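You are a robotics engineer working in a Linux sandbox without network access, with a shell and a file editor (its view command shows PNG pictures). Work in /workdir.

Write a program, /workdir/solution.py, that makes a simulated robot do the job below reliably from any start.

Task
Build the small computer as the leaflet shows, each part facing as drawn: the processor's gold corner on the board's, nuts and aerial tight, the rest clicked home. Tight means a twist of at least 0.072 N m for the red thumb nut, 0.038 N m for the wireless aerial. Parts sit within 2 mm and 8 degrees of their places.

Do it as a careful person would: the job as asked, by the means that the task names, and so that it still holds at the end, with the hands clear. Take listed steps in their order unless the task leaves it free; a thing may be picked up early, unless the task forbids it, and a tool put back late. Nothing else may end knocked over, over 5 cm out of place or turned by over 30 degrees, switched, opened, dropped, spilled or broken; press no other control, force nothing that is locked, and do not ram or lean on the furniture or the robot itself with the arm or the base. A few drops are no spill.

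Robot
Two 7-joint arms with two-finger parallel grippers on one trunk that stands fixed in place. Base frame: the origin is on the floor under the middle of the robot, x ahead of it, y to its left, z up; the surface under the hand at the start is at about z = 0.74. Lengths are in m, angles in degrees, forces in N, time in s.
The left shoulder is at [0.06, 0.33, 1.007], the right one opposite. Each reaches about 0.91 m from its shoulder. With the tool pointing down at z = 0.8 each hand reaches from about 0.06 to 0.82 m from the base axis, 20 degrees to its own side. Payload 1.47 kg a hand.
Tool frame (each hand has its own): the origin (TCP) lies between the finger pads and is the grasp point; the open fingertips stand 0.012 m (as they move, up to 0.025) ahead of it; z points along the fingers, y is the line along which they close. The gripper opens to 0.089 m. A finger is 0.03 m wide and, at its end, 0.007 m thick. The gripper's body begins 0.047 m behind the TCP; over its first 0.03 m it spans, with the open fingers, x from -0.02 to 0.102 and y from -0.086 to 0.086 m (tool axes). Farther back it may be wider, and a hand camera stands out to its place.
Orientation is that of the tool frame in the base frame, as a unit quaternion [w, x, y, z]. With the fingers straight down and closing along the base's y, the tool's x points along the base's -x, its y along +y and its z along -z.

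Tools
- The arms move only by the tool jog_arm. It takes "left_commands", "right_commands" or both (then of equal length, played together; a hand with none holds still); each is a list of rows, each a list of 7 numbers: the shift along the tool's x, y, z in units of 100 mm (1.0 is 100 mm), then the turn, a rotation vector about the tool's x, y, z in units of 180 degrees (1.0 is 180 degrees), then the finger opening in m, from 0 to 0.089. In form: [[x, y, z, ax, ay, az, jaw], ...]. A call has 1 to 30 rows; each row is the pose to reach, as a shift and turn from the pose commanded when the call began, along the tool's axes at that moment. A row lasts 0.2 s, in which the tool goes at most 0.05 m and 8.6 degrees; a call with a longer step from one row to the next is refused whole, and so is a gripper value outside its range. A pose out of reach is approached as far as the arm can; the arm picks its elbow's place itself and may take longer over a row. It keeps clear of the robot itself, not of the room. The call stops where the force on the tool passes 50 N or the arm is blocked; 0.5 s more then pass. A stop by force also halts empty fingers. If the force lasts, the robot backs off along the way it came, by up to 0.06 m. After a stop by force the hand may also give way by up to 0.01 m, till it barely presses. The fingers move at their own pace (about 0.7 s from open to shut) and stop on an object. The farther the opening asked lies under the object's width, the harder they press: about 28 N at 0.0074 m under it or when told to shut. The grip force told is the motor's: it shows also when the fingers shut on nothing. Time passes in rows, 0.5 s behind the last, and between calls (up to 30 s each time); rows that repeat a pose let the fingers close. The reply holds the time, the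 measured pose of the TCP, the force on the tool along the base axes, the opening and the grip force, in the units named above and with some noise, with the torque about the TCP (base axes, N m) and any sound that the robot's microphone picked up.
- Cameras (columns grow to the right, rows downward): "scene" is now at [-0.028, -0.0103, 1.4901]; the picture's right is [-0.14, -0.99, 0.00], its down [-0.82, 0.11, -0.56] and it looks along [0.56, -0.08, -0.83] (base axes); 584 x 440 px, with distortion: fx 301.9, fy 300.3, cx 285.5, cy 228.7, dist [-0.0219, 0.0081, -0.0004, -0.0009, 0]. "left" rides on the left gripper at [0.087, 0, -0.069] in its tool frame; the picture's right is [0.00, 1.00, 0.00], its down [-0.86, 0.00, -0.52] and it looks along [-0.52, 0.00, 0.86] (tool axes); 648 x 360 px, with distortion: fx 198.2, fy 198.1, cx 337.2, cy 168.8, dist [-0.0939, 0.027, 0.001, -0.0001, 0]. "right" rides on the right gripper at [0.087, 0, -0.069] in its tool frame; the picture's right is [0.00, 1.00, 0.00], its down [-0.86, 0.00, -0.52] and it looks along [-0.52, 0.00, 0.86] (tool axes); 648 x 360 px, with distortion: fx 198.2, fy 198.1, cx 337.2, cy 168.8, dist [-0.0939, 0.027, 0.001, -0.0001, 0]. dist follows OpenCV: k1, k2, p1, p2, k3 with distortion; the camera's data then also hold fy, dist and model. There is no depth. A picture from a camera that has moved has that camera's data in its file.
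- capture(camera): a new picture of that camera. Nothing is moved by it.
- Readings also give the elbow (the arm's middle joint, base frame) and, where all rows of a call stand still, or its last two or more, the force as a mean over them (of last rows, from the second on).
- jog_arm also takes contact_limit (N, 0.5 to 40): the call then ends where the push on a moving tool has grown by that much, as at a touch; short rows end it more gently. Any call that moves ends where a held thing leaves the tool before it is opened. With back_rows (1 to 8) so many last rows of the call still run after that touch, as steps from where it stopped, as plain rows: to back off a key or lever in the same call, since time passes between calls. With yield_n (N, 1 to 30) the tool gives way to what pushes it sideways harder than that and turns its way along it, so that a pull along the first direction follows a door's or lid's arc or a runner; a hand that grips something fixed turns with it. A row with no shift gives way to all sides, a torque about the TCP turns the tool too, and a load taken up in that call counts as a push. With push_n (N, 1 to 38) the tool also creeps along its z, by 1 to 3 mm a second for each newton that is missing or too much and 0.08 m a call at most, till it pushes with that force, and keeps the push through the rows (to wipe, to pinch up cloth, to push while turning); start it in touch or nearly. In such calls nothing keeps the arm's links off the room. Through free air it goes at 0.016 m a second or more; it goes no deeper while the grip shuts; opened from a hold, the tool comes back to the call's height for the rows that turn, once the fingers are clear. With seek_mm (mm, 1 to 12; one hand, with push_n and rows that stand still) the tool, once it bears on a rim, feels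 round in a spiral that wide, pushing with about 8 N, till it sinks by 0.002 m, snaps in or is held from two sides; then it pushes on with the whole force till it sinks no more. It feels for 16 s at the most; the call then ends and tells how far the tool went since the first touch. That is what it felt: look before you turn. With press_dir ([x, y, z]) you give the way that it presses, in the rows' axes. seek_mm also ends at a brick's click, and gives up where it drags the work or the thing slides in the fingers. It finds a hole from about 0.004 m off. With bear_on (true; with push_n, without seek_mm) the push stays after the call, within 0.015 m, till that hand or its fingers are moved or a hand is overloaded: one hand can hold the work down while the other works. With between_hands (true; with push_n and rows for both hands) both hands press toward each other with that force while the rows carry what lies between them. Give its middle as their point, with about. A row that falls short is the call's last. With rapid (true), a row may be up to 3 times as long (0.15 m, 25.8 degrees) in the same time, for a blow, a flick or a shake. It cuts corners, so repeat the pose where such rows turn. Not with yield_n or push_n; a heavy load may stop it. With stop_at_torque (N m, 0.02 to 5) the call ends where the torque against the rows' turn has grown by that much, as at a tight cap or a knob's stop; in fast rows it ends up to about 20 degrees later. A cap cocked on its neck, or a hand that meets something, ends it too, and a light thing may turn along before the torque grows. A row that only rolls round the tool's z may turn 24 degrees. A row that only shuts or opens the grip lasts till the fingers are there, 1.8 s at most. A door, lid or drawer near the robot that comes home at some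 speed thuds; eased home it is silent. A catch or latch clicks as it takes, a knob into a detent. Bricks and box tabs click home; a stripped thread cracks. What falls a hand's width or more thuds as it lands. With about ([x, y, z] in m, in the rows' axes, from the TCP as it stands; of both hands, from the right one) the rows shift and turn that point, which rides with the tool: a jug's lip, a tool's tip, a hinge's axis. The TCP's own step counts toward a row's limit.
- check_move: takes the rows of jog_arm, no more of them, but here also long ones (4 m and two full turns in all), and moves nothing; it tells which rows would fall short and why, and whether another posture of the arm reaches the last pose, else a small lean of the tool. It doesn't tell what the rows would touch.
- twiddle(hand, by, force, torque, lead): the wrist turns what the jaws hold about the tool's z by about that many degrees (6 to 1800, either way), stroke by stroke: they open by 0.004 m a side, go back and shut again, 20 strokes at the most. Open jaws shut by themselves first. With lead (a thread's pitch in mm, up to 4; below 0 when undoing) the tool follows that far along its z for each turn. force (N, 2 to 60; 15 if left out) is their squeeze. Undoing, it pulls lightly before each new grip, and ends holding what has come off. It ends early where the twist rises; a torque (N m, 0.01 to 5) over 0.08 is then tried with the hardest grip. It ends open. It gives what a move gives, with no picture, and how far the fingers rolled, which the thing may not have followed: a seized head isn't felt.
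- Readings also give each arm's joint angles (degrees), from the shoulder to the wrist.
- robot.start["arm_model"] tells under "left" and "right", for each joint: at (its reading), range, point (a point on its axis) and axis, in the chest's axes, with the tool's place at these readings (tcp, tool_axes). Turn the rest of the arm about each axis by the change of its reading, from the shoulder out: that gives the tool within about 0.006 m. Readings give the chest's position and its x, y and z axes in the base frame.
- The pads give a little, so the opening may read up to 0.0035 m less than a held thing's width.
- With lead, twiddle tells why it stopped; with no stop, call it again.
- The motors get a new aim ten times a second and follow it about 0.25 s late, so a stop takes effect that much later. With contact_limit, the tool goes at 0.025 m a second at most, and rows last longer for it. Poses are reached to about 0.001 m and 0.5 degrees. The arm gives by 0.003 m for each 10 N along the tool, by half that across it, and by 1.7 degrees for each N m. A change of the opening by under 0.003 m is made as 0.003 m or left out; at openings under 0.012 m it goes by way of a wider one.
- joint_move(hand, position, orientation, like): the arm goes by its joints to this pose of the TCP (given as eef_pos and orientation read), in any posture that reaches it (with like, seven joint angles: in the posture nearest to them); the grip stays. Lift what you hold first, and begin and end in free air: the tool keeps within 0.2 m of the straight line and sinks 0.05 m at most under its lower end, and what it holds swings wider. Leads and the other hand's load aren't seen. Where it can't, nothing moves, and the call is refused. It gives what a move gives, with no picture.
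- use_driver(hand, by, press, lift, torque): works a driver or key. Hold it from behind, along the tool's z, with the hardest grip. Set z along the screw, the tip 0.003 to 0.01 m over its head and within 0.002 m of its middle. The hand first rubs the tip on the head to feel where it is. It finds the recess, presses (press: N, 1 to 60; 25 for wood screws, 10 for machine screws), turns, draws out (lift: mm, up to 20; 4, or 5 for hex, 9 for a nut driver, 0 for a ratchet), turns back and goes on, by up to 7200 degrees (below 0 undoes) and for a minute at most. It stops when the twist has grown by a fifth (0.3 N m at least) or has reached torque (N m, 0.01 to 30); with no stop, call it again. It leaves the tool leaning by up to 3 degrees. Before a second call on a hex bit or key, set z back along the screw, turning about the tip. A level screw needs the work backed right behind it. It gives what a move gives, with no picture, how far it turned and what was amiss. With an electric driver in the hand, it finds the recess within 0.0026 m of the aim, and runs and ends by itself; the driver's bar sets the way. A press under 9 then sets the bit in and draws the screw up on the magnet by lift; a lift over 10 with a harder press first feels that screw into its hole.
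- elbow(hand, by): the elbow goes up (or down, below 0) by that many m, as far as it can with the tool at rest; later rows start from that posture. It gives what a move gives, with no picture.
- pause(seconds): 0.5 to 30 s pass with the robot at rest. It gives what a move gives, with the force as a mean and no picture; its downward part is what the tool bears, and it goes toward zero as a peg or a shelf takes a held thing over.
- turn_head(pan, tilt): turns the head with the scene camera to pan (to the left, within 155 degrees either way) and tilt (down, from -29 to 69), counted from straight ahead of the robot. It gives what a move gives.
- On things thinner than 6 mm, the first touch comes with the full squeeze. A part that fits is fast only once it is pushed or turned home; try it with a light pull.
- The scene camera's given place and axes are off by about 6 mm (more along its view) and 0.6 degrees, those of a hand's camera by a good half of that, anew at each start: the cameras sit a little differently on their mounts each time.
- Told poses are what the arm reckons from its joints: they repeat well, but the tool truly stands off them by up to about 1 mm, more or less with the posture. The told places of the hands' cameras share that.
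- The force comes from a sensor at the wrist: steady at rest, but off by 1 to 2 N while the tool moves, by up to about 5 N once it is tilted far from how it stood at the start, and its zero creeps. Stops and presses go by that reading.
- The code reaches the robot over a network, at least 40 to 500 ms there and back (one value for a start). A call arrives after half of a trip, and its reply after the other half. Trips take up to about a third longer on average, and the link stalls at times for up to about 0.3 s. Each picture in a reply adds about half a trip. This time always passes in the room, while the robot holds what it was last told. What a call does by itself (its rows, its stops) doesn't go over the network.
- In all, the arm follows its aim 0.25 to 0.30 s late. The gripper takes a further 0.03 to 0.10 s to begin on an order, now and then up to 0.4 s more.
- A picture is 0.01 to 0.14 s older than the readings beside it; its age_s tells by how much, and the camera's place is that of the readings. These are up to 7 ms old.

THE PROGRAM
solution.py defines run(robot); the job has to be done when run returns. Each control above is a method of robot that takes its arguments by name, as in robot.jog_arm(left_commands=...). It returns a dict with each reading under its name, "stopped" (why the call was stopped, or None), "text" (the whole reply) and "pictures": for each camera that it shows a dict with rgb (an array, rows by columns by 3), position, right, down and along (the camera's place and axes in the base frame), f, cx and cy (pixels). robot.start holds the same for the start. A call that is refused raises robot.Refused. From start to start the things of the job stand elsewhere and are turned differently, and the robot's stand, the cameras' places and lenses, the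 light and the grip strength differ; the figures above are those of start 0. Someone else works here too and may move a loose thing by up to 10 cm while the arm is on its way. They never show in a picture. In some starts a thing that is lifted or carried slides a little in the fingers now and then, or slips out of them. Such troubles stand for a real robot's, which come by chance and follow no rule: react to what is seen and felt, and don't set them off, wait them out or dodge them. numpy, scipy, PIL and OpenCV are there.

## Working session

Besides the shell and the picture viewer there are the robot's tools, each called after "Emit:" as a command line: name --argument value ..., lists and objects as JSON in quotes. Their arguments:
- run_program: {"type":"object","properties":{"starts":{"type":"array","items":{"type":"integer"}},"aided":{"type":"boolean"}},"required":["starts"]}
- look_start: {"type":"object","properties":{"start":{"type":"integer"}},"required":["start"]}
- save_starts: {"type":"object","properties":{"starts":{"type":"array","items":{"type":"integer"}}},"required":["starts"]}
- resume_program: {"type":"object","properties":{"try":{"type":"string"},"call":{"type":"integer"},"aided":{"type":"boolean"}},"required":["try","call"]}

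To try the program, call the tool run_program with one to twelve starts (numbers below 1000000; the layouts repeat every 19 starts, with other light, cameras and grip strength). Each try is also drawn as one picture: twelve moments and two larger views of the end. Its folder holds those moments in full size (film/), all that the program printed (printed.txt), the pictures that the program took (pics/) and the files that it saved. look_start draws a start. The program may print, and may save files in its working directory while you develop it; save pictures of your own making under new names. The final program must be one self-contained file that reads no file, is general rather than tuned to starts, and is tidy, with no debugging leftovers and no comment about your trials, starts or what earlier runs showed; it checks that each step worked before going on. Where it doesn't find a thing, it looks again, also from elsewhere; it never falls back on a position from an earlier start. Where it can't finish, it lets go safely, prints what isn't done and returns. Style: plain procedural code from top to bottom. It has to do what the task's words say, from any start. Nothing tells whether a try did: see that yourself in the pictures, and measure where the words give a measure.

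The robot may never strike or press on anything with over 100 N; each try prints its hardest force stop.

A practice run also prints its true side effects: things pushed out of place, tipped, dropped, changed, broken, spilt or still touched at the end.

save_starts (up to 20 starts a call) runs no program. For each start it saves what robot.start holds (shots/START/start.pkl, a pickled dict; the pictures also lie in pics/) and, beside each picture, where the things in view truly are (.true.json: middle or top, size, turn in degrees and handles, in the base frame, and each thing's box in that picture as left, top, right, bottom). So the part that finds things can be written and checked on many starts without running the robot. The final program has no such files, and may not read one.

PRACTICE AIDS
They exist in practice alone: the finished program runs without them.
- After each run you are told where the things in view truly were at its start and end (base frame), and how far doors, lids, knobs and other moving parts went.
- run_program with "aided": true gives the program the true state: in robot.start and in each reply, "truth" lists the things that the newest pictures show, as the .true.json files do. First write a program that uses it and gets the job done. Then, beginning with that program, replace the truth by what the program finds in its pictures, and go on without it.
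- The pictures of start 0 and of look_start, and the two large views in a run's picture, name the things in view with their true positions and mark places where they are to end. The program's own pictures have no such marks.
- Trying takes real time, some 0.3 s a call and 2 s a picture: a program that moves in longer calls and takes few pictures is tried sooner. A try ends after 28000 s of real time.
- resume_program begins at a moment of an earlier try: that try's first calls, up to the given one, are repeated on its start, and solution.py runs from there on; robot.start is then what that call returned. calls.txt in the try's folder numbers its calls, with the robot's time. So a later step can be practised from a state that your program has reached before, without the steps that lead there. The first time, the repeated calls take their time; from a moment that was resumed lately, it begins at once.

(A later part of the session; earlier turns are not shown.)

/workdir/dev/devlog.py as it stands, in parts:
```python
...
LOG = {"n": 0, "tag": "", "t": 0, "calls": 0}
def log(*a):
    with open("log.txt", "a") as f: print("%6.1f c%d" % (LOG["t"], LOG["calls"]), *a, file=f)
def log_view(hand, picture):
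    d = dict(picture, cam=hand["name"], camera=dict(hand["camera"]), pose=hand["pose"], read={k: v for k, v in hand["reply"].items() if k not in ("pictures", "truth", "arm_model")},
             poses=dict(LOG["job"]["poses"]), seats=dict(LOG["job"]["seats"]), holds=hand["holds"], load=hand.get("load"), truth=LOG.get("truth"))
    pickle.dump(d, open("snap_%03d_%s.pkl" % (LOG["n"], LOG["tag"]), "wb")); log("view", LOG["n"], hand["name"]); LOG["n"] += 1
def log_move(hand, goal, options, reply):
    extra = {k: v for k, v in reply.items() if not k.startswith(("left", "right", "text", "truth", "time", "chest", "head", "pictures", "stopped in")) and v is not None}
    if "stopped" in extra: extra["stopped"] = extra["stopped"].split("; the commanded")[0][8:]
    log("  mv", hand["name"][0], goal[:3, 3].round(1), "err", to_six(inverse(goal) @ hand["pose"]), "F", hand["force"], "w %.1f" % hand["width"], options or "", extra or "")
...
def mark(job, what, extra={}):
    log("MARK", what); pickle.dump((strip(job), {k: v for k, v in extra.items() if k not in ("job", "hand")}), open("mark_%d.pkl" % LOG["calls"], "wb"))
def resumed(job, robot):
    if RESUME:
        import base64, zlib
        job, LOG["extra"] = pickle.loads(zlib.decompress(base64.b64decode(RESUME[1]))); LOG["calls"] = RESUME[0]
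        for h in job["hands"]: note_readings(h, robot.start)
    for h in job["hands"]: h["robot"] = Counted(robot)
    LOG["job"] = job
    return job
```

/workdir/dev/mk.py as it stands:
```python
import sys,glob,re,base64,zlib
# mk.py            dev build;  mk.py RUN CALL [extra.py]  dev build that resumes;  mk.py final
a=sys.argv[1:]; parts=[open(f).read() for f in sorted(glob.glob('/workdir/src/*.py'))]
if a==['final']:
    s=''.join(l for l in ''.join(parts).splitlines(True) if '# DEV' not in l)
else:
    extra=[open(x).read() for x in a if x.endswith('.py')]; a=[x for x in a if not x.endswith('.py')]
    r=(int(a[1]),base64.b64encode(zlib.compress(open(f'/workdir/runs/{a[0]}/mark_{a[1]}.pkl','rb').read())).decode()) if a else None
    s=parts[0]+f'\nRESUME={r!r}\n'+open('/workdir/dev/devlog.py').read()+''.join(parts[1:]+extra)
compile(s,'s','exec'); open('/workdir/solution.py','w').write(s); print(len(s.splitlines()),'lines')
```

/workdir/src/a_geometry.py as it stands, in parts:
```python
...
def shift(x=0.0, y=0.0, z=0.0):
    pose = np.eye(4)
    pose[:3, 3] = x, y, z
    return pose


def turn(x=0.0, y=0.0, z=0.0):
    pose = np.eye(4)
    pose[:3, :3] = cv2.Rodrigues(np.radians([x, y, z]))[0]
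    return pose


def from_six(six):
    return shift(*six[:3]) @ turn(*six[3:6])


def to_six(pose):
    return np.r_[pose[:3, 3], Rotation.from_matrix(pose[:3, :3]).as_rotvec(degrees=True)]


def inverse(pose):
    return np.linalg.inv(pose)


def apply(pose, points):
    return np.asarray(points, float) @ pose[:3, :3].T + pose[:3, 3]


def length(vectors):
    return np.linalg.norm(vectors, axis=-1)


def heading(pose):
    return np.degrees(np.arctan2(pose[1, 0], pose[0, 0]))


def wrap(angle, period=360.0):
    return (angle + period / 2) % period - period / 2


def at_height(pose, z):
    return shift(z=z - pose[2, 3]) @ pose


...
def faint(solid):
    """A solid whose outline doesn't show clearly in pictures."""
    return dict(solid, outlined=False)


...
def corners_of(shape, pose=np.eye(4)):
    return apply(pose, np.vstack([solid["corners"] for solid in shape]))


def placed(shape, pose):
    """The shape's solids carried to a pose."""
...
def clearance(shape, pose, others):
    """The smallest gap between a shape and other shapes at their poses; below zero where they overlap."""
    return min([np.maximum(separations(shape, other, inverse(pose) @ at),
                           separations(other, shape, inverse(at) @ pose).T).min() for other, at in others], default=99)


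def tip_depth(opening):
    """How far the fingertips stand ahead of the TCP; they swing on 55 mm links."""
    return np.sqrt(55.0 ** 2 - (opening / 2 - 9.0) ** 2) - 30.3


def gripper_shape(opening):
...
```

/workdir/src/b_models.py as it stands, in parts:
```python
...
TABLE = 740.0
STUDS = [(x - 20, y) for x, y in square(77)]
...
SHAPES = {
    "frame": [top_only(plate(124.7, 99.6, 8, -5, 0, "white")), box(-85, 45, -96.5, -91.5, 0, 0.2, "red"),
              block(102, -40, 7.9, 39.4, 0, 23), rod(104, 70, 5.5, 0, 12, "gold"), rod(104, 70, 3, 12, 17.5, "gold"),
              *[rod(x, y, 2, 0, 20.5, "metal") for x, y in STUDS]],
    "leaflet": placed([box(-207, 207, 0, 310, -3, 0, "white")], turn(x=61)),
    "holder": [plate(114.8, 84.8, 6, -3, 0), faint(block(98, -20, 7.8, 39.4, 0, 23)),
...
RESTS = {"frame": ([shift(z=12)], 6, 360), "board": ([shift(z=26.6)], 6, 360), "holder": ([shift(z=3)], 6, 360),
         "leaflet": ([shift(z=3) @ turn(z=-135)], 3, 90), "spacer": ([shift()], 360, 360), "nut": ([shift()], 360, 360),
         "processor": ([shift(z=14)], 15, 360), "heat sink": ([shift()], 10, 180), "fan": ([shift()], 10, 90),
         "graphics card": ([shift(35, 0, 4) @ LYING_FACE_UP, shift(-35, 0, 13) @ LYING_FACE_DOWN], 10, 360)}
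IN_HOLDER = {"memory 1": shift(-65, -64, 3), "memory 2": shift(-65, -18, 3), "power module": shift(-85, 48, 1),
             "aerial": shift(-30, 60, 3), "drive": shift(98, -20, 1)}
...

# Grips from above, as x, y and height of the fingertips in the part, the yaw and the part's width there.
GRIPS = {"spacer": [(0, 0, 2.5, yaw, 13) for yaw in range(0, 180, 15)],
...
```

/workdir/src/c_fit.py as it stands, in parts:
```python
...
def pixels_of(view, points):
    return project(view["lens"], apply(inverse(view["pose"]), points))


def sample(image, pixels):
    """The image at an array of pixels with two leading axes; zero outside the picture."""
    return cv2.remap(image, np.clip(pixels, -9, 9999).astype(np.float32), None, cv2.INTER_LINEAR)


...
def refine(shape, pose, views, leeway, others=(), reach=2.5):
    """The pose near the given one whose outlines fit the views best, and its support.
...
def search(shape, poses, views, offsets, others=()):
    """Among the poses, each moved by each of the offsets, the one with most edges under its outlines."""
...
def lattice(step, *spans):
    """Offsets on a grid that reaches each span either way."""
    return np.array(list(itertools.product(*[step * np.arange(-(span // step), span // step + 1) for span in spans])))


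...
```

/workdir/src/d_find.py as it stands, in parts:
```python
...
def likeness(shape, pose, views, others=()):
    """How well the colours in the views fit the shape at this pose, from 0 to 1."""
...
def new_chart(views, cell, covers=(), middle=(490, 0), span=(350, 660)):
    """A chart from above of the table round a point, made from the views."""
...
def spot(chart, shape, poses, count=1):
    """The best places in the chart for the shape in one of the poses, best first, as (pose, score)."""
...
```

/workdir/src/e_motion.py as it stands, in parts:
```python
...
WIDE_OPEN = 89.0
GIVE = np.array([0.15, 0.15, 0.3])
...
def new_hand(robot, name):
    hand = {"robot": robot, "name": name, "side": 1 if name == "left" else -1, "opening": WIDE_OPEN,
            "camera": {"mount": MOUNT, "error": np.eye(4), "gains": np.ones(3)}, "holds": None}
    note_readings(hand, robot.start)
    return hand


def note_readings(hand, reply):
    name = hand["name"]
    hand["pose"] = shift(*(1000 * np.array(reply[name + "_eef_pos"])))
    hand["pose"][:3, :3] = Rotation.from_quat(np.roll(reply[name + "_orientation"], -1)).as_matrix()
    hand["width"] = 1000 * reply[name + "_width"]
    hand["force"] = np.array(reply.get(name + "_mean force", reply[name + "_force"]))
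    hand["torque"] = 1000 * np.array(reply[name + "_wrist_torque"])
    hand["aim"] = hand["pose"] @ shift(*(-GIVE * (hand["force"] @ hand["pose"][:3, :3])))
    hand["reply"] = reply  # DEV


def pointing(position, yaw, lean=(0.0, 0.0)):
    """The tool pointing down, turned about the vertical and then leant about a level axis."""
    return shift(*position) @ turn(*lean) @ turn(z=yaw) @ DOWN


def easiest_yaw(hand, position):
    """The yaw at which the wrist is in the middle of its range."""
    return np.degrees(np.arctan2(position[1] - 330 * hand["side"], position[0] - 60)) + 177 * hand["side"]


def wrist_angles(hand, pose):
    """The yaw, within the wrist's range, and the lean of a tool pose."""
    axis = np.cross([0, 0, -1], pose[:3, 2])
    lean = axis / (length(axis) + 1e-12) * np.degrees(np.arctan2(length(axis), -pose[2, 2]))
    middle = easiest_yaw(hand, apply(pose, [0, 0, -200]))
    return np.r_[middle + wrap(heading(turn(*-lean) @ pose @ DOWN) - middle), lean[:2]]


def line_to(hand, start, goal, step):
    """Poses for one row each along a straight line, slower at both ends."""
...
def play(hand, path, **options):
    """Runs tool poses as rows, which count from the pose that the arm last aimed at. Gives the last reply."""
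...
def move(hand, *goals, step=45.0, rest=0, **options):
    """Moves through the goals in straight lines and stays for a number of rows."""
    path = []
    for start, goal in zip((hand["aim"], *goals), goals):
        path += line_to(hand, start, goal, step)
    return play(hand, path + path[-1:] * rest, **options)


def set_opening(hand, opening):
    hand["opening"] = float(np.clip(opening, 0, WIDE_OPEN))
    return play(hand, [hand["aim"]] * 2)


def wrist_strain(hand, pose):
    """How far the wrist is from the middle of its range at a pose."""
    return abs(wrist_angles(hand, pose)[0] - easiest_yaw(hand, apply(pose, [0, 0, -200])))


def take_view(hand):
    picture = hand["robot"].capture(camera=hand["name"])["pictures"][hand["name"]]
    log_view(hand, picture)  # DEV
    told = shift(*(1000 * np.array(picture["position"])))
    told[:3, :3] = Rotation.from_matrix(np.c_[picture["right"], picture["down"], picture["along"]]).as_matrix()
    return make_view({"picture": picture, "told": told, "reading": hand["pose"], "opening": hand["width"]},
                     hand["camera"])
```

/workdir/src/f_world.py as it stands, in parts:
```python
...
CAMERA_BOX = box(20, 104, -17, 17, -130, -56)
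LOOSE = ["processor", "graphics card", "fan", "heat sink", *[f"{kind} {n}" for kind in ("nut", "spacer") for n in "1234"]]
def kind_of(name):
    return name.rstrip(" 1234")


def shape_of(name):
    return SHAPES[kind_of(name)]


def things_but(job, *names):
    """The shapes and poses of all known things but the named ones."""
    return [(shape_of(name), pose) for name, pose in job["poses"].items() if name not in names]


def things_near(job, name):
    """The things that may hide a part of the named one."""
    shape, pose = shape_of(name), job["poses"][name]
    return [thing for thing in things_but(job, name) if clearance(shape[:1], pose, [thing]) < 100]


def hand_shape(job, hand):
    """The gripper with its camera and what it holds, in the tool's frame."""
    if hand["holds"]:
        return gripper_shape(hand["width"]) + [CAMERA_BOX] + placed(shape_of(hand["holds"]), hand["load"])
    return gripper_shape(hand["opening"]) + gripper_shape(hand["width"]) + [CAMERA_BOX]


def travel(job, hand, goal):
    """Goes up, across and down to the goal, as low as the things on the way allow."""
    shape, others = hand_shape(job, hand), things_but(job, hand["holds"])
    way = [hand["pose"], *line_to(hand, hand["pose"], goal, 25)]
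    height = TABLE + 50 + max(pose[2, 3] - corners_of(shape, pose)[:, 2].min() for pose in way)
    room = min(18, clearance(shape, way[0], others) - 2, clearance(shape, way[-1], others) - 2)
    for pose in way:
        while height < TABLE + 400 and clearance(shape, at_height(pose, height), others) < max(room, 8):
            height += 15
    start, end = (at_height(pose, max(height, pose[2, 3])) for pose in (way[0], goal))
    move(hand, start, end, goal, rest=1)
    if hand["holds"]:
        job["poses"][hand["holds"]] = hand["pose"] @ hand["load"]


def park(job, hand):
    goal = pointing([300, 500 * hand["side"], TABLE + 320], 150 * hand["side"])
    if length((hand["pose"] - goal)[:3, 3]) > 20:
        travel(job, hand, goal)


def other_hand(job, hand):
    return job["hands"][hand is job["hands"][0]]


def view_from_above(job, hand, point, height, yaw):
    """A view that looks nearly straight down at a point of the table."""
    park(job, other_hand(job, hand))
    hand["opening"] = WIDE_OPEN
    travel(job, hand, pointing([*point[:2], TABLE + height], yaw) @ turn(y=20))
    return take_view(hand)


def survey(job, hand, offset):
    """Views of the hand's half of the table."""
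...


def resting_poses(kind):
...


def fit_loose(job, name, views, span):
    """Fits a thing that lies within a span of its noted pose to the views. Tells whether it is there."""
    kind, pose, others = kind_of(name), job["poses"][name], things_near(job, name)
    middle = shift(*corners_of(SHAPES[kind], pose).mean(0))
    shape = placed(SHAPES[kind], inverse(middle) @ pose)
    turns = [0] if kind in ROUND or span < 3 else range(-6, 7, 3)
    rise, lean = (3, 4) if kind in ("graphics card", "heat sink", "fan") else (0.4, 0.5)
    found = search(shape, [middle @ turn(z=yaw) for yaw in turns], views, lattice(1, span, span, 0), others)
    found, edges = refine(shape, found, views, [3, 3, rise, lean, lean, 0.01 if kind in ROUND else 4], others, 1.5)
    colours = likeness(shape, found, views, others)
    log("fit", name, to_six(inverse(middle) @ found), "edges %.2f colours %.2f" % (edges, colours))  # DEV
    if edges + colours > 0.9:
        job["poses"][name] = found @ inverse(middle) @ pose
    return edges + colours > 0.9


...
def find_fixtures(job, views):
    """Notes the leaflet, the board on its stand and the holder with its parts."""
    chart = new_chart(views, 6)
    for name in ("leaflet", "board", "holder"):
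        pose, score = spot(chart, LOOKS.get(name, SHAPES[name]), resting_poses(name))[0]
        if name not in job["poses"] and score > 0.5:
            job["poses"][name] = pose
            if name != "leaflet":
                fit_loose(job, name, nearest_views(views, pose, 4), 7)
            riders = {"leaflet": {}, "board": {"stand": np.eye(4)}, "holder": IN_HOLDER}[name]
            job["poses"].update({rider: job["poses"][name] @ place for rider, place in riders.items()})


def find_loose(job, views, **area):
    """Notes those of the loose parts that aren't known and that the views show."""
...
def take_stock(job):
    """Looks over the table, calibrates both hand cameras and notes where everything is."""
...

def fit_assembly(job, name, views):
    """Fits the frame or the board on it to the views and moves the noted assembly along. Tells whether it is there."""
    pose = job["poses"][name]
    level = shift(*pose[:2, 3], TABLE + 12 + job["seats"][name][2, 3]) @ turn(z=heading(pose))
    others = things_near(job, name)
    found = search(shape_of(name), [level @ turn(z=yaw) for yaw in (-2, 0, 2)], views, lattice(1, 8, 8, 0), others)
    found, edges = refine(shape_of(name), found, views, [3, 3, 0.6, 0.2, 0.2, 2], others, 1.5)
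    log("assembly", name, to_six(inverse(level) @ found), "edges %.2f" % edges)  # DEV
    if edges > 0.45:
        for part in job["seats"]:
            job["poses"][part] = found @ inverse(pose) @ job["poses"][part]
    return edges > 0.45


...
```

```bash
cd /workdir
python3 - <<'E'
p='src/e_motion.py'; s=open(p).read()
s=s.replace('''    hand["force"] = np.array(reply.get(name + "_mean force", reply[name + "_force"]))
    hand["torque"] = 1000 * np.array(reply[name + "_wrist_torque"])
    hand["aim"] = hand["pose"] @ shift(*(-GIVE * (hand["force"] @ hand["pose"][:3, :3])))''','''    hand["force"] = np.array(reply[name + "_force"]) @ hand["pose"][:3, :3]
    hand["torque"] = np.array(reply[name + "_wrist_torque"]) @ hand["pose"][:3, :3]
    hand["aim"] = hand["pose"] @ shift(*(-GIVE * hand["force"]))''')
s=s.replace('''def wrist_strain(''','''def push(hand, force):
    """Pushes along the tool for a second. Tells whether something clicked."""
    reply = play(hand, [hand["pose"] @ shift(z=-GIVE[2] * hand["force"][2])] * 5, push_n=force)
    return clicked(reply)


def clicked(reply):
    return any(sound in str(reply.get("heard")) for sound in ("snap", "click"))


def relax(hand):
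    """Gives way till the tool hardly presses on anything."""
    for _ in range(3):
        if length(hand["force"]) > 4:
            move(hand, hand["pose"], step=5, rest=1)


def wrist_strain(''')
open(p,'w').write(s)

p='src/b_models.py'; s=open(p).read()
a=s.index('# Grips from above')
s=s[:a]+'''# The grips with which parts are fitted: x, y and height of the fingertips in the part, the yaw and the part's width.
GRIPS = {"spacer": [(0, 0, 2.5, yaw, 13) for yaw in range(0, 180, 15)],
         "nut": [(0, 0, 3, yaw, 16) for yaw in range(0, 180, 15)],
         "board": [(0, -52, 0.8, 0, 31.2), (0, -52, 0.8, 90, 73.4)],
         "processor": [(0, 0, -1.5, 0, 37.6), (0, 0, -1.5, 90, 37.6)],
         "heat sink": [(0, 0, 10, 0, 54), (0, 0, 15, 90, 54)],
         "fan": [(0, 0, 2.5, 0, 50), (0, 0, 2.5, 90, 50)],
         "memory": [(0, 0, 15.5, 0, 3.8)],
         "graphics card": [(5.6, 0, 38, 90, 12.8)],
         "power module": [(0.7, 0, 17, 90, 8.6)],
         "aerial": [(0, 0, 48, yaw, 9) for yaw in range(0, 180, 15)],
         "drive": [(0, 0, 66, 90, 7)]}
ROUND = ("spacer", "nut", "aerial")

# Where a lying part can be pinched: a point, the axis along which the fingers close and the width.
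PINCHES = {"graphics card": [((6.4, -3, 36.9), 1, 65.7), ((6.4, -3, 36.9), 2, 40), ((6.4, -29, 36.9), 2, 40),
                             ((6.4, 23, 36.9), 2, 40), ((0, -44, 35.1), 2, 54.2), ((0, -24, 31.1), 2, 62.2),
                             ((0, 22, 31.1), 2, 62.2)]}

# Where a fingertip presses each part home, and the twist in N m to which the screwed ones are tightened.
TOPS = {"processor": (0, 0, 4.3), "heat sink": (0, 0, 29.5), "fan": (0, 0, 14.6), "memory": (0, 0, 30),
        "graphics card": (0, 0, 62.2), "power module": (-2.7, 0, 40), "drive": (0, 0, 100)}
TWISTS = {"nut": 0.12, "aerial": 0.09}

# The leaflet's steps: each part, its seat in the frame, and how far over the seat it begins to enter.
BOARD_SEAT = shift(-20, 0, 15.6)
STEPS = [*[("spacer", shift(x, y), 20.7) for x, y in STUDS],
         ("board", BOARD_SEAT, 6.7),
         *[("nut", shift(x, y, 15.6), 5.1) for x, y in STUDS],
         ("processor", BOARD_SEAT @ shift(0, 14, 3.8), 4.5),
         ("heat sink", BOARD_SEAT @ shift(0, 14, 8.8), 7.7),
         ("fan", BOARD_SEAT @ shift(0, 14, 38.8), 5),
         ("memory", BOARD_SEAT @ shift(0, -40, 2.4), 5),
         ("memory", BOARD_SEAT @ shift(0, -64, 2.4), 5),
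         ("graphics card", BOARD_SEAT @ shift(-64, 0, 2.4), 8),
         ("power module", BOARD_SEAT @ shift(64, 0, 2.4), 9.8),
         ("aerial", shift(104, 70, 13.4), 5),
         ("drive", shift(102, -40, 3), 20)]
'''
open(p,'w').write(s)

p='src/f_world.py'; s=open(p).read()
a=s.index('def travel('); b=s.index('def park(')
s=s[:a]+'''def still_holds(job, hand):
    """Notes where the hand's load is, or where it was lost."""
    name = hand["holds"]
    if name:
        job["poses"][name] = hand["pose"] @ hand["load"]
        if hand["width"] < hand["opening"] + 0.9:
            log("LOST", name)  # DEV
            hand["holds"] = None
            forget(job, name)
    return hand["holds"] is not None


def forget(job, name):
    job["last seen"][name] = job["poses"].pop(name)[:3, 3]
    job["rides on"].pop(name, None)


def travel(job, hand, goal):
    """Goes up, across and down to the goal, as low as the things on the way allow. Tells whether it got there."""
    shape, others = hand_shape(job, hand), things_but(job, hand["holds"], other_hand(job, hand)["holds"])
    way = [hand["aim"], *line_to(hand, hand["aim"], goal, 25)]
    height = TABLE + 50 + max(pose[2, 3] - corners_of(shape, pose)[:, 2].min() for pose in way)
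    room = min(18, clearance(shape, way[0], others) - 2, clearance(shape, way[-1], others) - 2)
    for pose in way:
        while height < TABLE + 400 and clearance(shape, at_height(pose, height), others) < max(room, 8):
            height += 15
    start, end = (at_height(pose, max(height, pose[2, 3])) for pose in (way[0], goal))
    reply = move(hand, start, end, rest=1)
    if not reply["stopped"] and height > goal[2, 3]:
        reply = move(hand, goal, step=15, rest=1, contact_limit=8)
    still_holds(job, hand)
    return not reply["stopped"]


'''+s[b:]
s=s.replace('''    hand["opening"] = WIDE_OPEN
    travel''','''    if not hand["holds"]:
        hand["opening"] = WIDE_OPEN
    travel''')
s=s.replace('''    rise, lean = (3, 4) if kind in ("graphics card", "heat sink", "fan") else (0.4, 0.5)''','''    propped = kind == "graphics card" or (kind in ("heat sink", "fan") and clearance(SHAPES[kind], pose, others) < 1)
    rise, lean = (3, 4) if propped else (0.4, 0.1)''')
s=s.replace('''            job["poses"].update({rider: job["poses"][name] @ place for rider, place in riders.items()})''','''            job["poses"].update({rider: job["poses"][name] @ place for rider, place in riders.items()})
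            job["rides on"].update(dict.fromkeys(riders if name == "holder" else (), name))''')
a=s.index('def fit_assembly(')
s=s[:a]+'''def group_of(job, base):
    """The frame or the holder with the parts that ride on it."""
    return [base, *[name for name, under in job["rides on"].items() if under == base]]


def shape_of_group(job, names):
    back = inverse(job["poses"][names[0]])
    return [solid for name in names for solid in placed(shape_of(name), back @ job["poses"][name])]


def carry_group(job, base, motion):
    for name in group_of(job, base):
        job["poses"][name] = motion @ job["poses"][name]


def fit_group(job, base, views):
    """Fits the frame or the holder, with what rides on it, to the views. Tells whether it is there."""
    names, pose = group_of(job, base), job["poses"][base]
    fitted = [name for name in names if base == "holder" or name in ("frame", "board")]
    shape = shape_of_group(job, fitted)
    others = [thing for thing in things_but(job, *fitted) if clearance(shape[:1], pose, [thing]) < 150]
    level = shift(*pose[:2, 3], TABLE) @ turn(z=heading(pose)) @ RESTS[base][0][0]
    found = search(shape, [level @ turn(z=yaw) for yaw in (-2, 0, 2)], views, lattice(1, 8, 8, 0), others)
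    found, edges = refine(shape, found, views, [3, 3, 0.6, 0.2, 0.2, 2], others, 1.5)
    log("group", base, to_six(inverse(level) @ found), "edges %.2f" % edges)  # DEV
    if edges > 0.5:
        carry_group(job, base, found @ inverse(pose))
    return edges > 0.5


def views_round(job, hand, place):
    point = [np.clip(place[0], 300, 560), place[1]]
    return [view_from_above(job, hand, point, 220, easiest_yaw(hand, point) + yaw) for yaw in (-80, 80)]


def look_again(job, name):
    """Looks for a part whose place isn't known: first where it was last seen, then over the whole table."""
    if name in job["last seen"]:
        place = job["last seen"][name]
        find_loose(job, views_round(job, job["hands"][int(place[1] < 0)], place), middle=place, span=(170, 170))
    if name not in job["poses"]:
        find_loose(job, [view for hand in job["hands"] for view in survey(job, hand, 20)])
    return name in job["poses"]


def find_frame_again(job, hand):
    """Looks for the frame round its noted place. Tells whether it was found."""
    pose, names = job["poses"]["frame"], group_of(job, "frame")
    views = views_round(job, hand, pose[:3, 3])
    chart = new_chart(views, 6, middle=pose[:2, 3], span=(300, 300))
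    found = spot(chart, shape_of_group(job, names), resting_poses("frame"))[0][0]
    carry_group(job, "frame", found @ inverse(pose))
    return fit_group(job, "frame", views)
'''
open(p,'w').write(s)
E
cat > src/g_pick.py <<'E'


# ---------------------------------------------------------------- choosing grips

FINGER_ROOM = 5.0


def fitting_grips(kind):
    """The grips with which a part is fitted, as the tool's pose in the part's frame and the width."""
    return [(pointing([x, y, tips + tip_depth(width)], yaw + flip) @ shift(slide), width)
            for x, y, tips, yaw, width in GRIPS[kind] for flip in (0, 180)
            for slide in ((0, -9, 9) if kind == "spacer" else (0,))]


def lying_grips(kind, pose):
    """Grips for a part that lies in some other way than it is fitted, each with how shaky it is."""
    floor = max(corners_of(SHAPES[kind], pose)[:, 2].min(), TABLE)
    for (point, axis, width), flip, lean, slide in itertools.product(PINCHES[kind], (1, -1), (0, -20, 20), (0, -9, 9)):
        across = flip * pose[:3, axis]
        if abs(across[2]) < 0.5:
            upright = shift(*apply(pose, point))
            level = np.cross([0, 0, 1], across) / length(across[:2])
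            upright[:3, :3] = np.c_[level, across, np.cross(level, across)]
            for depth in (7, 4.5, 3, 1.7):
                tool = upright @ turn(y=lean) @ shift(slide, 0, depth - tip_depth(width))
                fingers = gripper_shape(width + 2)
                if corners_of(fingers, tool)[:, 2].min() > floor and clearance(fingers, tool, [(SHAPES[kind], pose)]) > 0.7:
                    yield inverse(pose) @ tool, width, abs(slide) / 6 + abs(lean) / 8 + 6 / depth
                    break


def reach_cost(hand, pose):
    """How awkward a tool pose is for the arm."""
    away = length(apply(pose, [0, 0, -200])[:2] - [60, 330 * hand["side"]])
    strain = wrist_strain(hand, pose)
    return strain / 100 + max(strain - 145, 0) + max(away - 560, 0) / 25 + max(away - 720, 190 - away, 0) / 5


def open_hand(width):
    return gripper_shape(min(width + 2 * FINGER_ROOM, WIDE_OPEN)) + [CAMERA_BOX]


def crowding(pose, width, others):
    """How close the open gripper comes to other things at a pose."""
    shape = open_hand(width)
    gaps = [clearance(shape, pose, [thing]) for thing in others]
    return sum(max(12 - gap, 0) / 3 + 5 * max(1.5 - gap, 0) for gap in gaps)


def things_round(job, name, pose):
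    """The things but the named one that a hand may meet at a pose."""
    return [thing for thing in things_but(job, name) if clearance(shape_of(name)[:1], pose, [thing]) < 130]


def seat_turns(name):
    return range(0, 360, 20) if kind_of(name) in ROUND else (0, 180) if name == "heat sink" else (0,)


def fitting_costs(job, name, seat, grip, width):
    """For each hand, how awkward it is to fit the part with this grip."""
    seated = job["poses"]["frame"] @ seat
    tools = [seated @ turn(z=yaw) @ grip for yaw in seat_turns(name)]
    tight = 0 if kind_of(name) in ROUND else crowding(tools[0], width - 4, things_round(job, name, seated))
    return [tight + length(grip[:2, 3]) / 3 + min(reach_cost(hand, tool) for tool in tools) for hand in job["hands"]]


def taking_costs(job, tool, width, others):
    """For each hand, how awkward it is to take a part at this tool pose."""
    tight = crowding(tool, width, others)
    return [tight + reach_cost(hand, tool) + length(to_six(inverse(hand["pose"]) @ tool)) / 400 for hand in job["hands"]]


def meeting_pose(giver, grip, next_grip, place):
    """The pose of a part that changes hands, in which each tool leans in from its own side."""
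    up, left = -grip[:3, 2] - next_grip[:3, 2], giver["side"] * (next_grip[:3, 2] - grip[:3, 2])
    pose = shift(*place)
    pose[:3, :3] = [axis / length(axis) for axis in (np.cross(left, up), left, up)]
    return pose @ shift(*-(grip + next_grip)[:3, 3] / 2)


def plan_pick(job, name, seat):
    """The best way to take a part: the hand, its grip and width, and the other hand's if it has to change hands."""
    kind, pose = kind_of(name), job["poses"][name]
    others, plans = things_round(job, name, pose), []
    fittings = [(grip, width, fitting_costs(job, name, seat, grip, width)) for grip, width in fitting_grips(kind)]
    if pose[2, 2] > 0.8:
        for grip, width, costs in fittings:
            for hand, taking, fitting in zip(job["hands"], taking_costs(job, pose @ grip, width, others), costs):
                plans.append((taking + fitting, hand, grip, width, None))
    else:
        for grip, width, shaky in lying_grips(kind, pose):
            takings = taking_costs(job, pose @ grip, width, others)
            for next_grip, next_width, costs in fittings:
                tight = crowding(next_grip, next_width, [(open_hand(width), grip)])
                for hand, taking, fitting in zip(job["hands"], takings, costs[::-1]):
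                    meeting = meeting_pose(hand, grip, next_grip, (430, 0, TABLE))
                    reach = reach_cost(hand, meeting @ grip) + reach_cost(other_hand(job, hand), meeting @ next_grip)
                    plans.append((shaky + taking + tight + reach + fitting, hand, grip, width, (next_grip, next_width)))
    plan = min(plans, key=lambda plan: plan[0])
    log("plan", name, plan[1]["name"], "cost %.1f" % plan[0], plan[3], wrist_angles(plan[1], pose @ plan[2]), plan[2][:3, 3])  # DEV
    return plan[1:]


# ---------------------------------------------------------------- picking up


def turn_fan_as_drawn(job, view):
    """Notes which of its four sides the fan turns where, by its seven blades."""
    angles = np.radians(np.arange(0, 360, 3))
    ring = np.vstack([np.c_[radius * np.cos(angles), radius * np.sin(angles), 0 * angles + 11] for radius in (14, 17)])
    colour = sample(view["image"], pixels_of(view, apply(job["poses"]["fan"], ring))[None])[0]
    phase = np.degrees(np.angle((colour[:, 2] - colour[:, 0]) @ np.exp(7j * np.tile(angles, 2)))) / 7
    yaw = min((0, 90, 180, 270), key=lambda yaw: abs(wrap(phase - yaw - 1.3, 360 / 7)))
    log("fan phase", phase, yaw, wrap(phase - yaw - 1.3, 360 / 7))  # DEV
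    job["poses"]["fan"] = job["poses"]["fan"] @ turn(z=yaw)


def hover_over(job, name, grip, width):
    """The tool pose short of a grip from which the camera sees the part before the fingers."""
    depth = tip_depth(width) - corners_of(shape_of(name), inverse(grip))[:, 2].min()
    return job["poses"][name] @ grip @ shift(z=-depth - 22)


def close_on(job, hand, name, grip, width):
    """Moves from the hover onto the part and shuts the fingers, or else draws back. Tells whether they hold it."""
    goal, hover = job["poses"][name] @ grip, hover_over(job, name, grip, width)
    move(hand, hover @ shift(z=12), goal, step=5, rest=1, contact_limit=5)
    miss = to_six(inverse(hand["pose"]) @ goal)
    if length(miss) < 2.5:
        set_opening(hand, width - 12)
        log("closed", name, hand["width"], width, miss, hand["force"])  # DEV
        if max(width - 4, 0.9) < hand["width"] < width + 2:
            hand.update(holds=name, load=from_six(miss * [1, 0, 1, 0, 1, 0]) @ inverse(grip), held_width=hand["width"])
            job["rides on"].pop(name, None)
            return True
        set_opening(hand, width + 2 * FINGER_ROOM)
    move(hand, hover, step=10)
    return False


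def let_go(job, hand, rise):
    """Opens the fingers and draws back."""
    relax(hand)
    if not other_hand(job, hand)["holds"]:
        still_holds(job, hand)
    hand["holds"] = None
    set_opening(hand, hand["held_width"] + 8)
    move(hand, hand["aim"] @ shift(z=-rise), step=15, rest=1)


def pick_up(job, name, seat):
    """Looks at a part closely and takes it. Gives the hand that holds it ready for fitting, if any."""
    looked = False
    for _ in range(6):
        if name not in job["poses"] and not look_again(job, name):
            return None
        hand, grip, width, next_hold = plan_pick(job, name, seat)
        hover = hover_over(job, name, grip, width)
        if looked and length(to_six(inverse(hand["pose"]) @ hover)) < 8:
            if not close_on(job, hand, name, grip, width):
                return None
            move(hand, shift(z=30) @ hand["aim"], step=10)
            if not still_holds(job, hand):
                return None
            return change_hands(job, hand, *next_hold) if next_hold else hand
        park(job, other_hand(job, hand))
        hand["opening"] = min(width + 2 * FINGER_ROOM, WIDE_OPEN)
        travel(job, hand, hover)
        view = take_view(hand)
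        looked = fit_group(job, "holder", [view]) if name in job["rides on"] else fit_loose(job, name, [view], 6)
        if not looked:
            forget(job, name)
        elif name == "fan":
            turn_fan_as_drawn(job, view)
    return None


def check_load(job, hand, view):
    """Measures how the held part sits in the fingers."""
    name = hand["holds"]
    pads = shift(z=tip_depth(hand["width"]) - 8)
    shape = placed(shape_of(name), inverse(pads) @ hand["load"])
    leeway = [2, 1, 2, 2, 3, 1] if name == "board" else [1.5, 0.3, 1, 0.3, 2, 0.3]
    found, edges = refine(shape, view["tool"] @ pads, [view], leeway)
    slip = inverse(view["tool"] @ pads) @ found
    log("load", name, to_six(slip), "edges %.2f colours %.2f" % (edges, likeness(shape, found, [view])), hand["width"])  # DEV
    if name == "board" or (name == "graphics card" and hand["width"] > 20):
        hand["load"] = pads @ slip @ inverse(pads) @ hand["load"]
    job["poses"][name] = view["tool"] @ hand["load"]


def change_hands(job, giver, grip, width):
    """Passes the held part to the other hand over a clear place. Gives that hand if it holds the part."""
    name, taker = giver["holds"], other_hand(job, giver)
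    held, others = inverse(giver["load"]), things_but(job, name)

    def cost(pose):
        room = clearance(shape_of(name), at_height(pose, TABLE), others)
        return (reach_cost(giver, pose @ held) + crowding(pose @ held, giver["width"], others) - min(room, 80) / 20
                + reach_cost(taker, pose @ grip) + crowding(pose @ grip, width, others))
    meetings = [meeting_pose(giver, held, grip, place) for place in lattice(60, 120, 240, 0) + [430, 0, TABLE + 130]]
    if travel(job, giver, min(meetings, key=cost) @ held):
        check_load(job, giver, take_view(giver))
        taker["opening"] = width + 3 * FINGER_ROOM
        travel(job, taker, hover_over(job, name, grip, width))
        view, pose = take_view(taker), job["poses"][name]
        shape = shape_of(name) + placed(gripper_shape(giver["width"]), inverse(giver["load"]))
        shape = shape[:-12] + [solid if k in (2, 7) else faint(solid) for k, solid in enumerate(shape[-12:])]
        found, edges = refine(shape, search(shape, [pose], [view], lattice(1, 3, 3, 3)), [view], [2, 2, 2, 0.4, 0.4, 0.4])
        log("meeting", to_six(inverse(pose) @ found), edges)  # DEV
        job["poses"][name] = found
        if close_on(job, taker, name, grip, width):
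            let_go(job, giver, 70)
            park(job, giver)
            return taker
    return None
E
cat > src/h_job.py <<'E'


# ---------------------------------------------------------------- fitting

PROBES = [(1.6, 0), (-1.6, 0), (0, 1.6), (0, -1.6), (3.2, 0), (-3.2, 0), (1.6, 1.6), (1.6, -1.6), (-1.6, 1.6), (-1.6, -1.6)]


def bring_over(job, hand, seat, entry):
    """Carries the held part to just over its seat. Gives the tool's pose with the part seated, if it got there."""
    name = hand["holds"]

    def tool_at(yaw):
        return job["poses"]["frame"] @ seat @ turn(z=yaw) @ inverse(hand["load"])

    def cost(yaw):
        tool = tool_at(yaw)
        tight = crowding(shift(z=4) @ tool, hand["width"], things_round(job, name, tool))
        if kind_of(name) in TWISTS:
            return tight + reach_cost(hand, tool) + wrist_strain(hand, tool @ turn(z=100)) / 20
        return tight + reach_cost(hand, tool) - tool[:2, 0] @ (tool - job["poses"]["frame"])[:2, 3] / 100
    for _ in range(3):
        yaw = min(seat_turns(name), key=cost)
        travel(job, hand, shift(z=entry + 14) @ tool_at(yaw))
        if not hand["holds"]:
            break
        view = take_view(hand)
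        check_load(job, hand, view)
        if fit_group(job, "frame", [view]):
            return tool_at(yaw)
        find_frame_again(job, hand)
    return None


def height_over(hand, tool):
    return hand["pose"][2, 3] - tool[2, 3]


def lower_onto(hand, tool, entry):
    """Brings the held part down on its seat from just above, till it bears on something."""
    above = shift(z=entry + 2.5) @ tool
    move(hand, at_height(hand["aim"], max(hand["aim"][2, 3], above[2, 3])), above, step=4, rest=1)
    move(hand, shift(z=-1) @ tool, step=1.5, contact_limit=3)


def slide_in(hand, tool, entry):
    """Leans lightly on a part that bears on its seat's rim. Tells whether it is past the rim."""
    if height_over(hand, tool) > entry - 2.5:
        push(hand, 4)
    log("fed", to_six(inverse(tool) @ hand["pose"]), hand["force"], hand["torque"])  # DEV
    return height_over(hand, tool) < entry - 2.5


def start_thread(hand, tool, entry):
    """Gives the held part half a turn under a light push. Tells whether it then withstands a light pull."""
    log("fed", to_six(inverse(tool) @ hand["pose"]), hand["force"], hand["torque"])  # DEV
    for _ in range(2):
        play(hand, [hand["aim"] @ turn(z=angle) for angle in range(10, 101, 10)], push_n=3)
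    bearing = hand["pose"]
    move(hand, shift(z=1.5) @ bearing, rest=2)
    caught = hand["force"][2] > 1.2
    log("pulled", to_six(inverse(tool) @ hand["pose"]), hand["force"])  # DEV
    move(hand, bearing, rest=1)
    return caught


def feed_in(job, hand, tool, entry, enter):
    """Tries to enter the held part at its seat, then at places round it. Tells whether it entered."""
    lower_onto(hand, tool, entry)
    if enter(hand, tool, entry):
        return still_holds(job, hand)
    away = -1 if hand["torque"][1] > 0 else 1
    for x, y in PROBES:
        if not still_holds(job, hand):
            return False
        lower_onto(hand, tool @ shift(away * x, y), entry)
        if enter(hand, tool, entry):
            return still_holds(job, hand)
    return False


def tighten(hand, twist):
    """Screws the held part down till the twist is reached twice running. Tells whether it was."""
    tight = 0
    for _ in range(8):
        reply = hand["robot"].twiddle(hand=hand["name"], by=1800, force=25, torque=twist, lead=0.7)
        note_readings(hand, reply)
        log_move(hand, hand["pose"], "twiddle stop", reply)  # DEV
        tight = tight + 1 if "rose to the torque" in str(reply["stopped"]) else 0
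        if tight == 2:
            break
    hand.update(holds=None, opening=hand["width"])
    return tight == 2


def push_home(hand, tool):
    """Pushes harder and harder till the part clicks or the fingers slide. Tells whether it clicked."""
    for force in (12, 24, 38):
        if push(hand, force):
            return True
        if height_over(hand, tool) < -2.5:
            break
    return False


def touch_top(job, hand, name, along):
    """Sets the fingertips on top of a part in its seat. Gives the tool's pose at which the part is home."""
    opening = max(hand["held_width"] - 13, 0)
    top = apply(job["poses"][name], TOPS[kind_of(name)])
    tool = pointing(top, wrist_angles(hand, hand["aim"])[0]) @ shift(along, 0 if opening else 3.7, -tip_depth(opening))
    move(hand, at_height(hand["aim"], tool[2, 3] + 20), shift(z=20) @ tool, step=10)
    set_opening(hand, opening)
    move(hand, shift(z=-2) @ tool, step=3, contact_limit=3)
    log("touched", to_six(inverse(tool) @ hand["pose"]), hand["force"], hand["torque"])  # DEV
    return tool


def seen_seated(job, hand, name):
    """Tells whether a picture shows the part in its seat."""
    view = take_view(hand)
    fit_group(job, "frame", [view])
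    pose, others = job["poses"][name], things_near(job, name)
    found, edges = refine(shape_of(name), pose, [view], [1, 1, 1, 2, 2, 0.01 if kind_of(name) in ROUND else 2], others)
    log("seated", name, to_six(inverse(pose) @ found), "edges %.2f colours %.2f" % (edges, likeness(shape_of(name), pose, [view], others)))  # DEV
    return True


def fit_part(job, hand, seat, entry):
    """Fits the held part. Tells whether it is home."""
    name, kind = hand["holds"], kind_of(hand["holds"])
    tool = bring_over(job, hand, seat, entry)
    if tool is None:
        return False
    if name == "processor":
        lower_onto(hand, tool, entry)
    elif not feed_in(job, hand, tool, entry, start_thread if kind in TWISTS else slide_in):
        return False
    home = tighten(hand, TWISTS[kind]) if kind in TWISTS else kind not in TOPS or (name != "processor" and push_home(hand, tool))
    log("home", home, to_six(inverse(tool) @ hand["pose"]), hand["force"])  # DEV
    let_go(job, hand, 45)
    job["poses"][name], job["rides on"][name] = job["poses"]["frame"] @ seat, "frame"
    seen_seated(job, hand, name)
    if kind in TOPS and not home:
        home = push_home(hand, touch_top(job, hand, name, 0))
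        relax(hand)
        move(hand, shift(z=30) @ hand["aim"], step=10)
    return True


def run(robot):
    job = {"hands": [new_hand(robot, "left"), new_hand(robot, "right")], "poses": {}, "rides on": {}, "last seen": {}}
    job = resumed(job, robot)  # DEV
    if not job["poses"]:
        take_stock(job)
    for number, (kind, seat, entry) in enumerate(STEPS):
        if skip_step(job, number, kind): continue  # DEV
        name = [name for name in [*LOOSE, *IN_HOLDER, "board"] if kind_of(name) == kind and job["rides on"].get(name) != "frame"][0]
        hand = pick_up(job, name, seat)
        if not hand or not fit_part(job, hand, seat, entry):
            print("Not done:", name)
            return
E
rm src/g_job.py
python3 - <<'E'
p='/workdir/dev/devlog.py'; s=open(p).read()
s=s.replace('seats=dict(LOG["job"]["seats"])','rides=dict(LOG["job"]["rides on"])')
s=s.replace('''        for h in job["hands"]: note_readings(h, robot.start)
''','''        for h in job["hands"]: note_readings(h, robot.start)
        if "seats" in job:
            LOG["extra"] = {"number": len(job["seats"]) - 1}
            job["rides on"] = {**dict.fromkeys(IN_HOLDER, "holder"), **{n: "frame" for n in job.pop("seats") if n != "frame"}}; job["last seen"] = {}
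''')
s+='''SKIP = ()
def skip_step(job, number, kind):
    if number < LOG.get("extra", {}).get("number", 0) or kind in SKIP or number in SKIP: return True
    LOG["tag"] = kind.replace(" ", "_"); mark(job, "step %d %s" % (number, kind), {"number": number})
'''
open(p,'w').write(s)
E
echo 'SKIP=("nut","aerial")' > dev/x2.py; python3 dev/mk.py 013_start3 134 dev/x2.py
```

```text
1361 lines
```

Emit:
resume_program --try "013_start3" --call 134 --aided true

```text
start 3: the program ran to its end; ended at 359 s after 50 calls; force stops 0; side effects: none; picture: runs/019_start3/film.png
truly, at the start (base frame, m): open computer frame middle [0.397, -0.014, 0.757], turned -90.0 degrees; blue mainboard middle [0.432, 0.23, 0.781], turned -90.0 degrees; new processor middle [0.272, -0.205, 0.756], turned -90.0 degrees; black spacer middle [0.561, 0.177, 0.747], turned -7.0 degrees; black spacer middle [0.55, 0.265, 0.747], turned -28.0 degrees; black spacer middle [0.212, 0.322, 0.747], turned -24.0 degrees; black spacer middle [0.359, 0.326, 0.747], turned 170.0 degrees; red thumb nut middle [0.228, 0.139, 0.746], turned 35.0 degrees; red thumb nut middle [0.536, 0.09, 0.746], turned 162.0 degrees; red thumb nut middle [0.255, -0.001, 0.746], turned 160.0 degrees; red thumb nut middle [0.197, 0.095, 0.746], turned -98.0 degrees; short memory module middle [0.363, -0.235, 0.761], turned -90.0 degrees; short memory module middle [0.409, -0.235, 0.761], turned -90.0 degrees; finned heat sink middle [0.26, -0.366, 0.757], turned -69.0 degrees; small cooling fan middle [0.344, -0.505, 0.747], turned 76.0 degrees; yellow power module middle [0.475, -0.215, 0.764], turned -90.0 degrees
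truly, at the end (base frame, m): open computer frame middle [0.397, -0.014, 0.757], turned -90.0 degrees; blue mainboard middle [0.397, 0.007, 0.782], turned -90.0 degrees; new processor middle [0.411, 0.007, 0.774], turned -90.0 degrees; red thumb nut middle [0.228, 0.139, 0.746], turned 35.0 degrees; red thumb nut middle [0.536, 0.09, 0.746], turned 162.0 degrees; red thumb nut middle [0.255, -0.001, 0.746], turned 160.0 degrees; red thumb nut middle [0.197, 0.095, 0.746], turned -98.0 degrees; short memory module middle [0.363, -0.235, 0.761], turned -90.0 degrees; short memory module middle [0.409, -0.235, 0.761], turned -90.0 degrees; finned heat sink middle [0.411, 0.007, 0.794], turned -90.0 degrees; small cooling fan middle [0.345, -0.506, 0.747], turned 76.0 degrees; yellow power module middle [0.475, -0.215, 0.764], turned -90.0 degrees; red graphics card middle [0.238, -0.098, 0.747], turned 91.0 degrees; slim system drive middle [0.407, -0.398, 0.794], turned -90.0 degrees; wireless aerial middle [0.487, -0.27, 0.796], turned -90.0 degrees
Not done: fan
```

```bash
cd /workdir && cat > dev/lg.sh <<'E'
#!/bin/bash
# lg.sh RUN [from-call] [to-call]: the log without plain moves (ALL=1: with)
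awk -v f=${2:-0} -v t=${3:-99999} -v all=${ALL:-0} '{c=substr($2,2)+0} c>=f && c<=t && (all || !/ view / && (!/  mv/ || (/stop|heard/ && !/contact_limit.: 3.*as much as/)))' /workdir/runs/$1/log.txt | sed -e "s/the force on the tool changed by as much as was asked/contact/; s/^ *[0-9.]* //; s/  */ /g; s/\[ /[/g; s/ \]/]/g; s/'//g; s/edges /e/; s/colours /c/; s/\(\.[0-9]\)[0-9]\+\([] ]\)/\1\2/g" | cut -c1-${W:-230}
E
dev/lg.sh 019_start3
```

```text
c134 MARK step 9 processor
c134 plan processor left cost 17.0 37.6 [89.7 0.0 -0.] [0. 0. 22.3]
c137 fit processor [1.2 -2.3 0.1 -0. 0. 0.3] e0.7 c0.89
c137 plan processor left cost 16.6 37.6 [90.1 0.0 -0.] [0. 0. 22.3]
c139 closed processor 37.6 37.6 [-0.0 0.2 0.4 0.0 -0.0 -0.2] [-0.3 -0.1 -0.6]
c143 load processor [-0.6 0.0 0.5 0.0 -1.1 -0.1] e0.8 c0.6 37.6
c143 group frame [0.1 -0.0 0.2 -0. -0.0 -0.1] e0.71
c145 home False [-0.3 -0.2 -4.5 0.1 -0.1 -0.0] [-0.2 0.1 -0.6]
c148 group frame [-0.1 0.1 0.4 0.2 -0.0 -0.0] e0.79
c148 seated processor [-0.1 0.0 0.3 -0.7 0.3 -0.1] e0.7 c0.82
c151 touched [0.0 -0.0 -0.6 0.1 0. -0.0] [-0.1 0.1 -0.7] [-0. 0.0 -0.]
c158 mv l [411.3 5.3 831.4] err [-2.6 2.4 15.2 0.0 0.0 -0.] F [-0.1 0. 0.3] w 24.0 {stopped: in row 3 (left hand): the held thing left the tool}
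c158 MARK step 10 heat sink
c158 plan heat sink right cost 3.9 54 [-158.8 1.4 -0.4] [0. 0. 36.6]
c162 fit heat sink [0.7 -1.6 -0.2 -0.0 0.0 -0.2] e0.7 c0.65
c162 plan heat sink right cost 3.2 54 [-159.0 1.4 -0.4] [0. 0. 36.6]
c164 closed heat sink 54.0 54 [0.3 -0.3 -0.1 0.1 0.1 0.0] [0.1 0.0 -0.5]
c168 load heat sink [-0.5 -0.5 0.9 -0.2 -1.3 0.1] e0.6 c0.5 54.0
c168 group frame [-2.3 -0.2 1.2 -0.0 -0. -0.1] e0.76
c170 fed [0.4 -0.4 -2.6 0.1 -0.0 -0.2] [0.5 0.4 -0.3] [0.0 -0.0 -0.0]
c172 mv r [411.1 8.3 811.9] err [0.5 0.7 -2.3 -0.1 -0. 0.] F [-9.2 9.3 -23.5] w 54.0 {push_n: 24} {heard: snap}
c172 home True [1.5 0.0 -0.0 0.1 -0.0 -0.1] [-9.2 9.3 -23.5]
c177 group frame [0.0 -0.0 1.4 -0.1 -0.0 0.0] e0.85
c177 seated heat sink [0. -2.9 -2.6 -1.3 -0.0 0.] e0.7 c0.43
c177 MARK step 11 fan
c177 plan fan right cost 5.2 50 [-283.9 0.2 0.4] [0. 0. 24.8]
c180 fit fan [1.3 -1.1 0.2 0.0 -0.0 0.1] e0.9 c0.85
c180 fan phase 5.1 0 3.898889441297378
c180 plan fan right cost 3.9 50 [-283.8 0.3 0.4] [0. 0. 24.8]
c182 closed fan 50.0 50 [-0.1 0.1 -1. -0.0 -0.0 -0.2] [0.2 -0.2 -0.3]
c184 mv r [388.9 -159.7 889.1] err [-194.5 289.0 91.5 -0.0 -0.2 130.7] F [0.2 -0.1 -0.2] w 38.4 {stopped: in row 1 (right hand): the held thing left the tool}
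c184 LOST fan
```

```bash
cd /workdir && python3 - <<'E'
p='src/e_motion.py'; s=open(p).read()
s=s.replace('''    return play(hand, path + path[-1:] * rest, **options)
''','''    reply = play(hand, path + path[-1:] * rest, **options)
    if "left the tool" in str(reply["stopped"]) and not hand["holds"]:
        return move(hand, *goals, step=step, rest=rest, **options)
    return reply
''')
open(p,'w').write(s)
p='src/h_job.py'; s=open(p).read()
s=s.replace('''        hand = pick_up(job, name, seat)
        if not hand or not fit_part(job, hand, seat, entry):
''','''        for _ in range(3):
            hand = pick_up(job, name, seat)
            if hand and fit_part(job, hand, seat, entry):
                break
            if any(hand["holds"] for hand in job["hands"]): return  # DEV
        else:
''')
s=s.replace("if kind in TOPS and not home:",'if kind in TOPS and not home and name != "processor":')
open(p,'w').write(s)
E
python3 dev/mk.py 019_start3 177 dev/x2.py
```

```text
1368 lines
```

Emit:
resume_program --try "019_start3" --call 177 --aided true

```text
start 3: the program ran to its end; ended at 579 s after 129 calls; force stops 0; side effects: wj pc power is still touched; picture: runs/020_start3/film.png
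truly, at the start (base frame, m): open computer frame middle [0.397, -0.014, 0.757], turned -90.0 degrees; blue mainboard middle [0.432, 0.23, 0.781], turned -90.0 degrees; new processor middle [0.272, -0.205, 0.756], turned -90.0 degrees; black spacer middle [0.561, 0.177, 0.747], turned -7.0 degrees; black spacer middle [0.55, 0.265, 0.747], turned -28.0 degrees; black spacer middle [0.212, 0.322, 0.747], turned -24.0 degrees; black spacer middle [0.359, 0.326, 0.747], turned 170.0 degrees; red thumb nut middle [0.228, 0.139, 0.746], turned 35.0 degrees; red thumb nut middle [0.536, 0.09, 0.746], turned 162.0 degrees; red thumb nut middle [0.255, -0.001, 0.746], turned 160.0 degrees; red thumb nut middle [0.197, 0.095, 0.746], turned -98.0 degrees; short memory module middle [0.363, -0.235, 0.761], turned -90.0 degrees; short memory module middle [0.409, -0.235, 0.761], turned -90.0 degrees; finned heat sink middle [0.26, -0.366, 0.757], turned -69.0 degrees; small cooling fan middle [0.344, -0.505, 0.747], turned 76.0 degrees; yellow power module middle [0.475, -0.215, 0.764], turned -90.0 degrees
truly, at the end (base frame, m): open computer frame middle [0.397, -0.014, 0.757], turned -90.0 degrees; blue mainboard middle [0.398, 0.006, 0.782], turned -90.0 degrees; red thumb nut middle [0.228, 0.139, 0.746], turned 35.0 degrees; red thumb nut middle [0.536, 0.09, 0.746], turned 162.0 degrees; red thumb nut middle [0.255, -0.001, 0.746], turned 160.0 degrees; red thumb nut middle [0.197, 0.095, 0.746], turned -98.0 degrees; short memory module middle [0.358, 0.006, 0.785], turned -90.0 degrees; short memory module middle [0.334, 0.005, 0.785], turned -90.0 degrees; finned heat sink middle [0.412, 0.006, 0.794], turned -89.0 degrees; small cooling fan middle [0.412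, 0.006, 0.814], turned -90.0 degrees; yellow power module middle [0.396, -0.055, 0.8], turned -90.0 degrees; red graphics card middle [0.401, 0.065, 0.805], turned -90.0 degrees; slim system drive middle [0.407, -0.398, 0.794], turned -90.0 degrees; wireless aerial middle [0.487, -0.27, 0.796], turned -90.0 degrees; leaflet middle [0.72, 0.018, 0.873], turned -101.0 degrees
```

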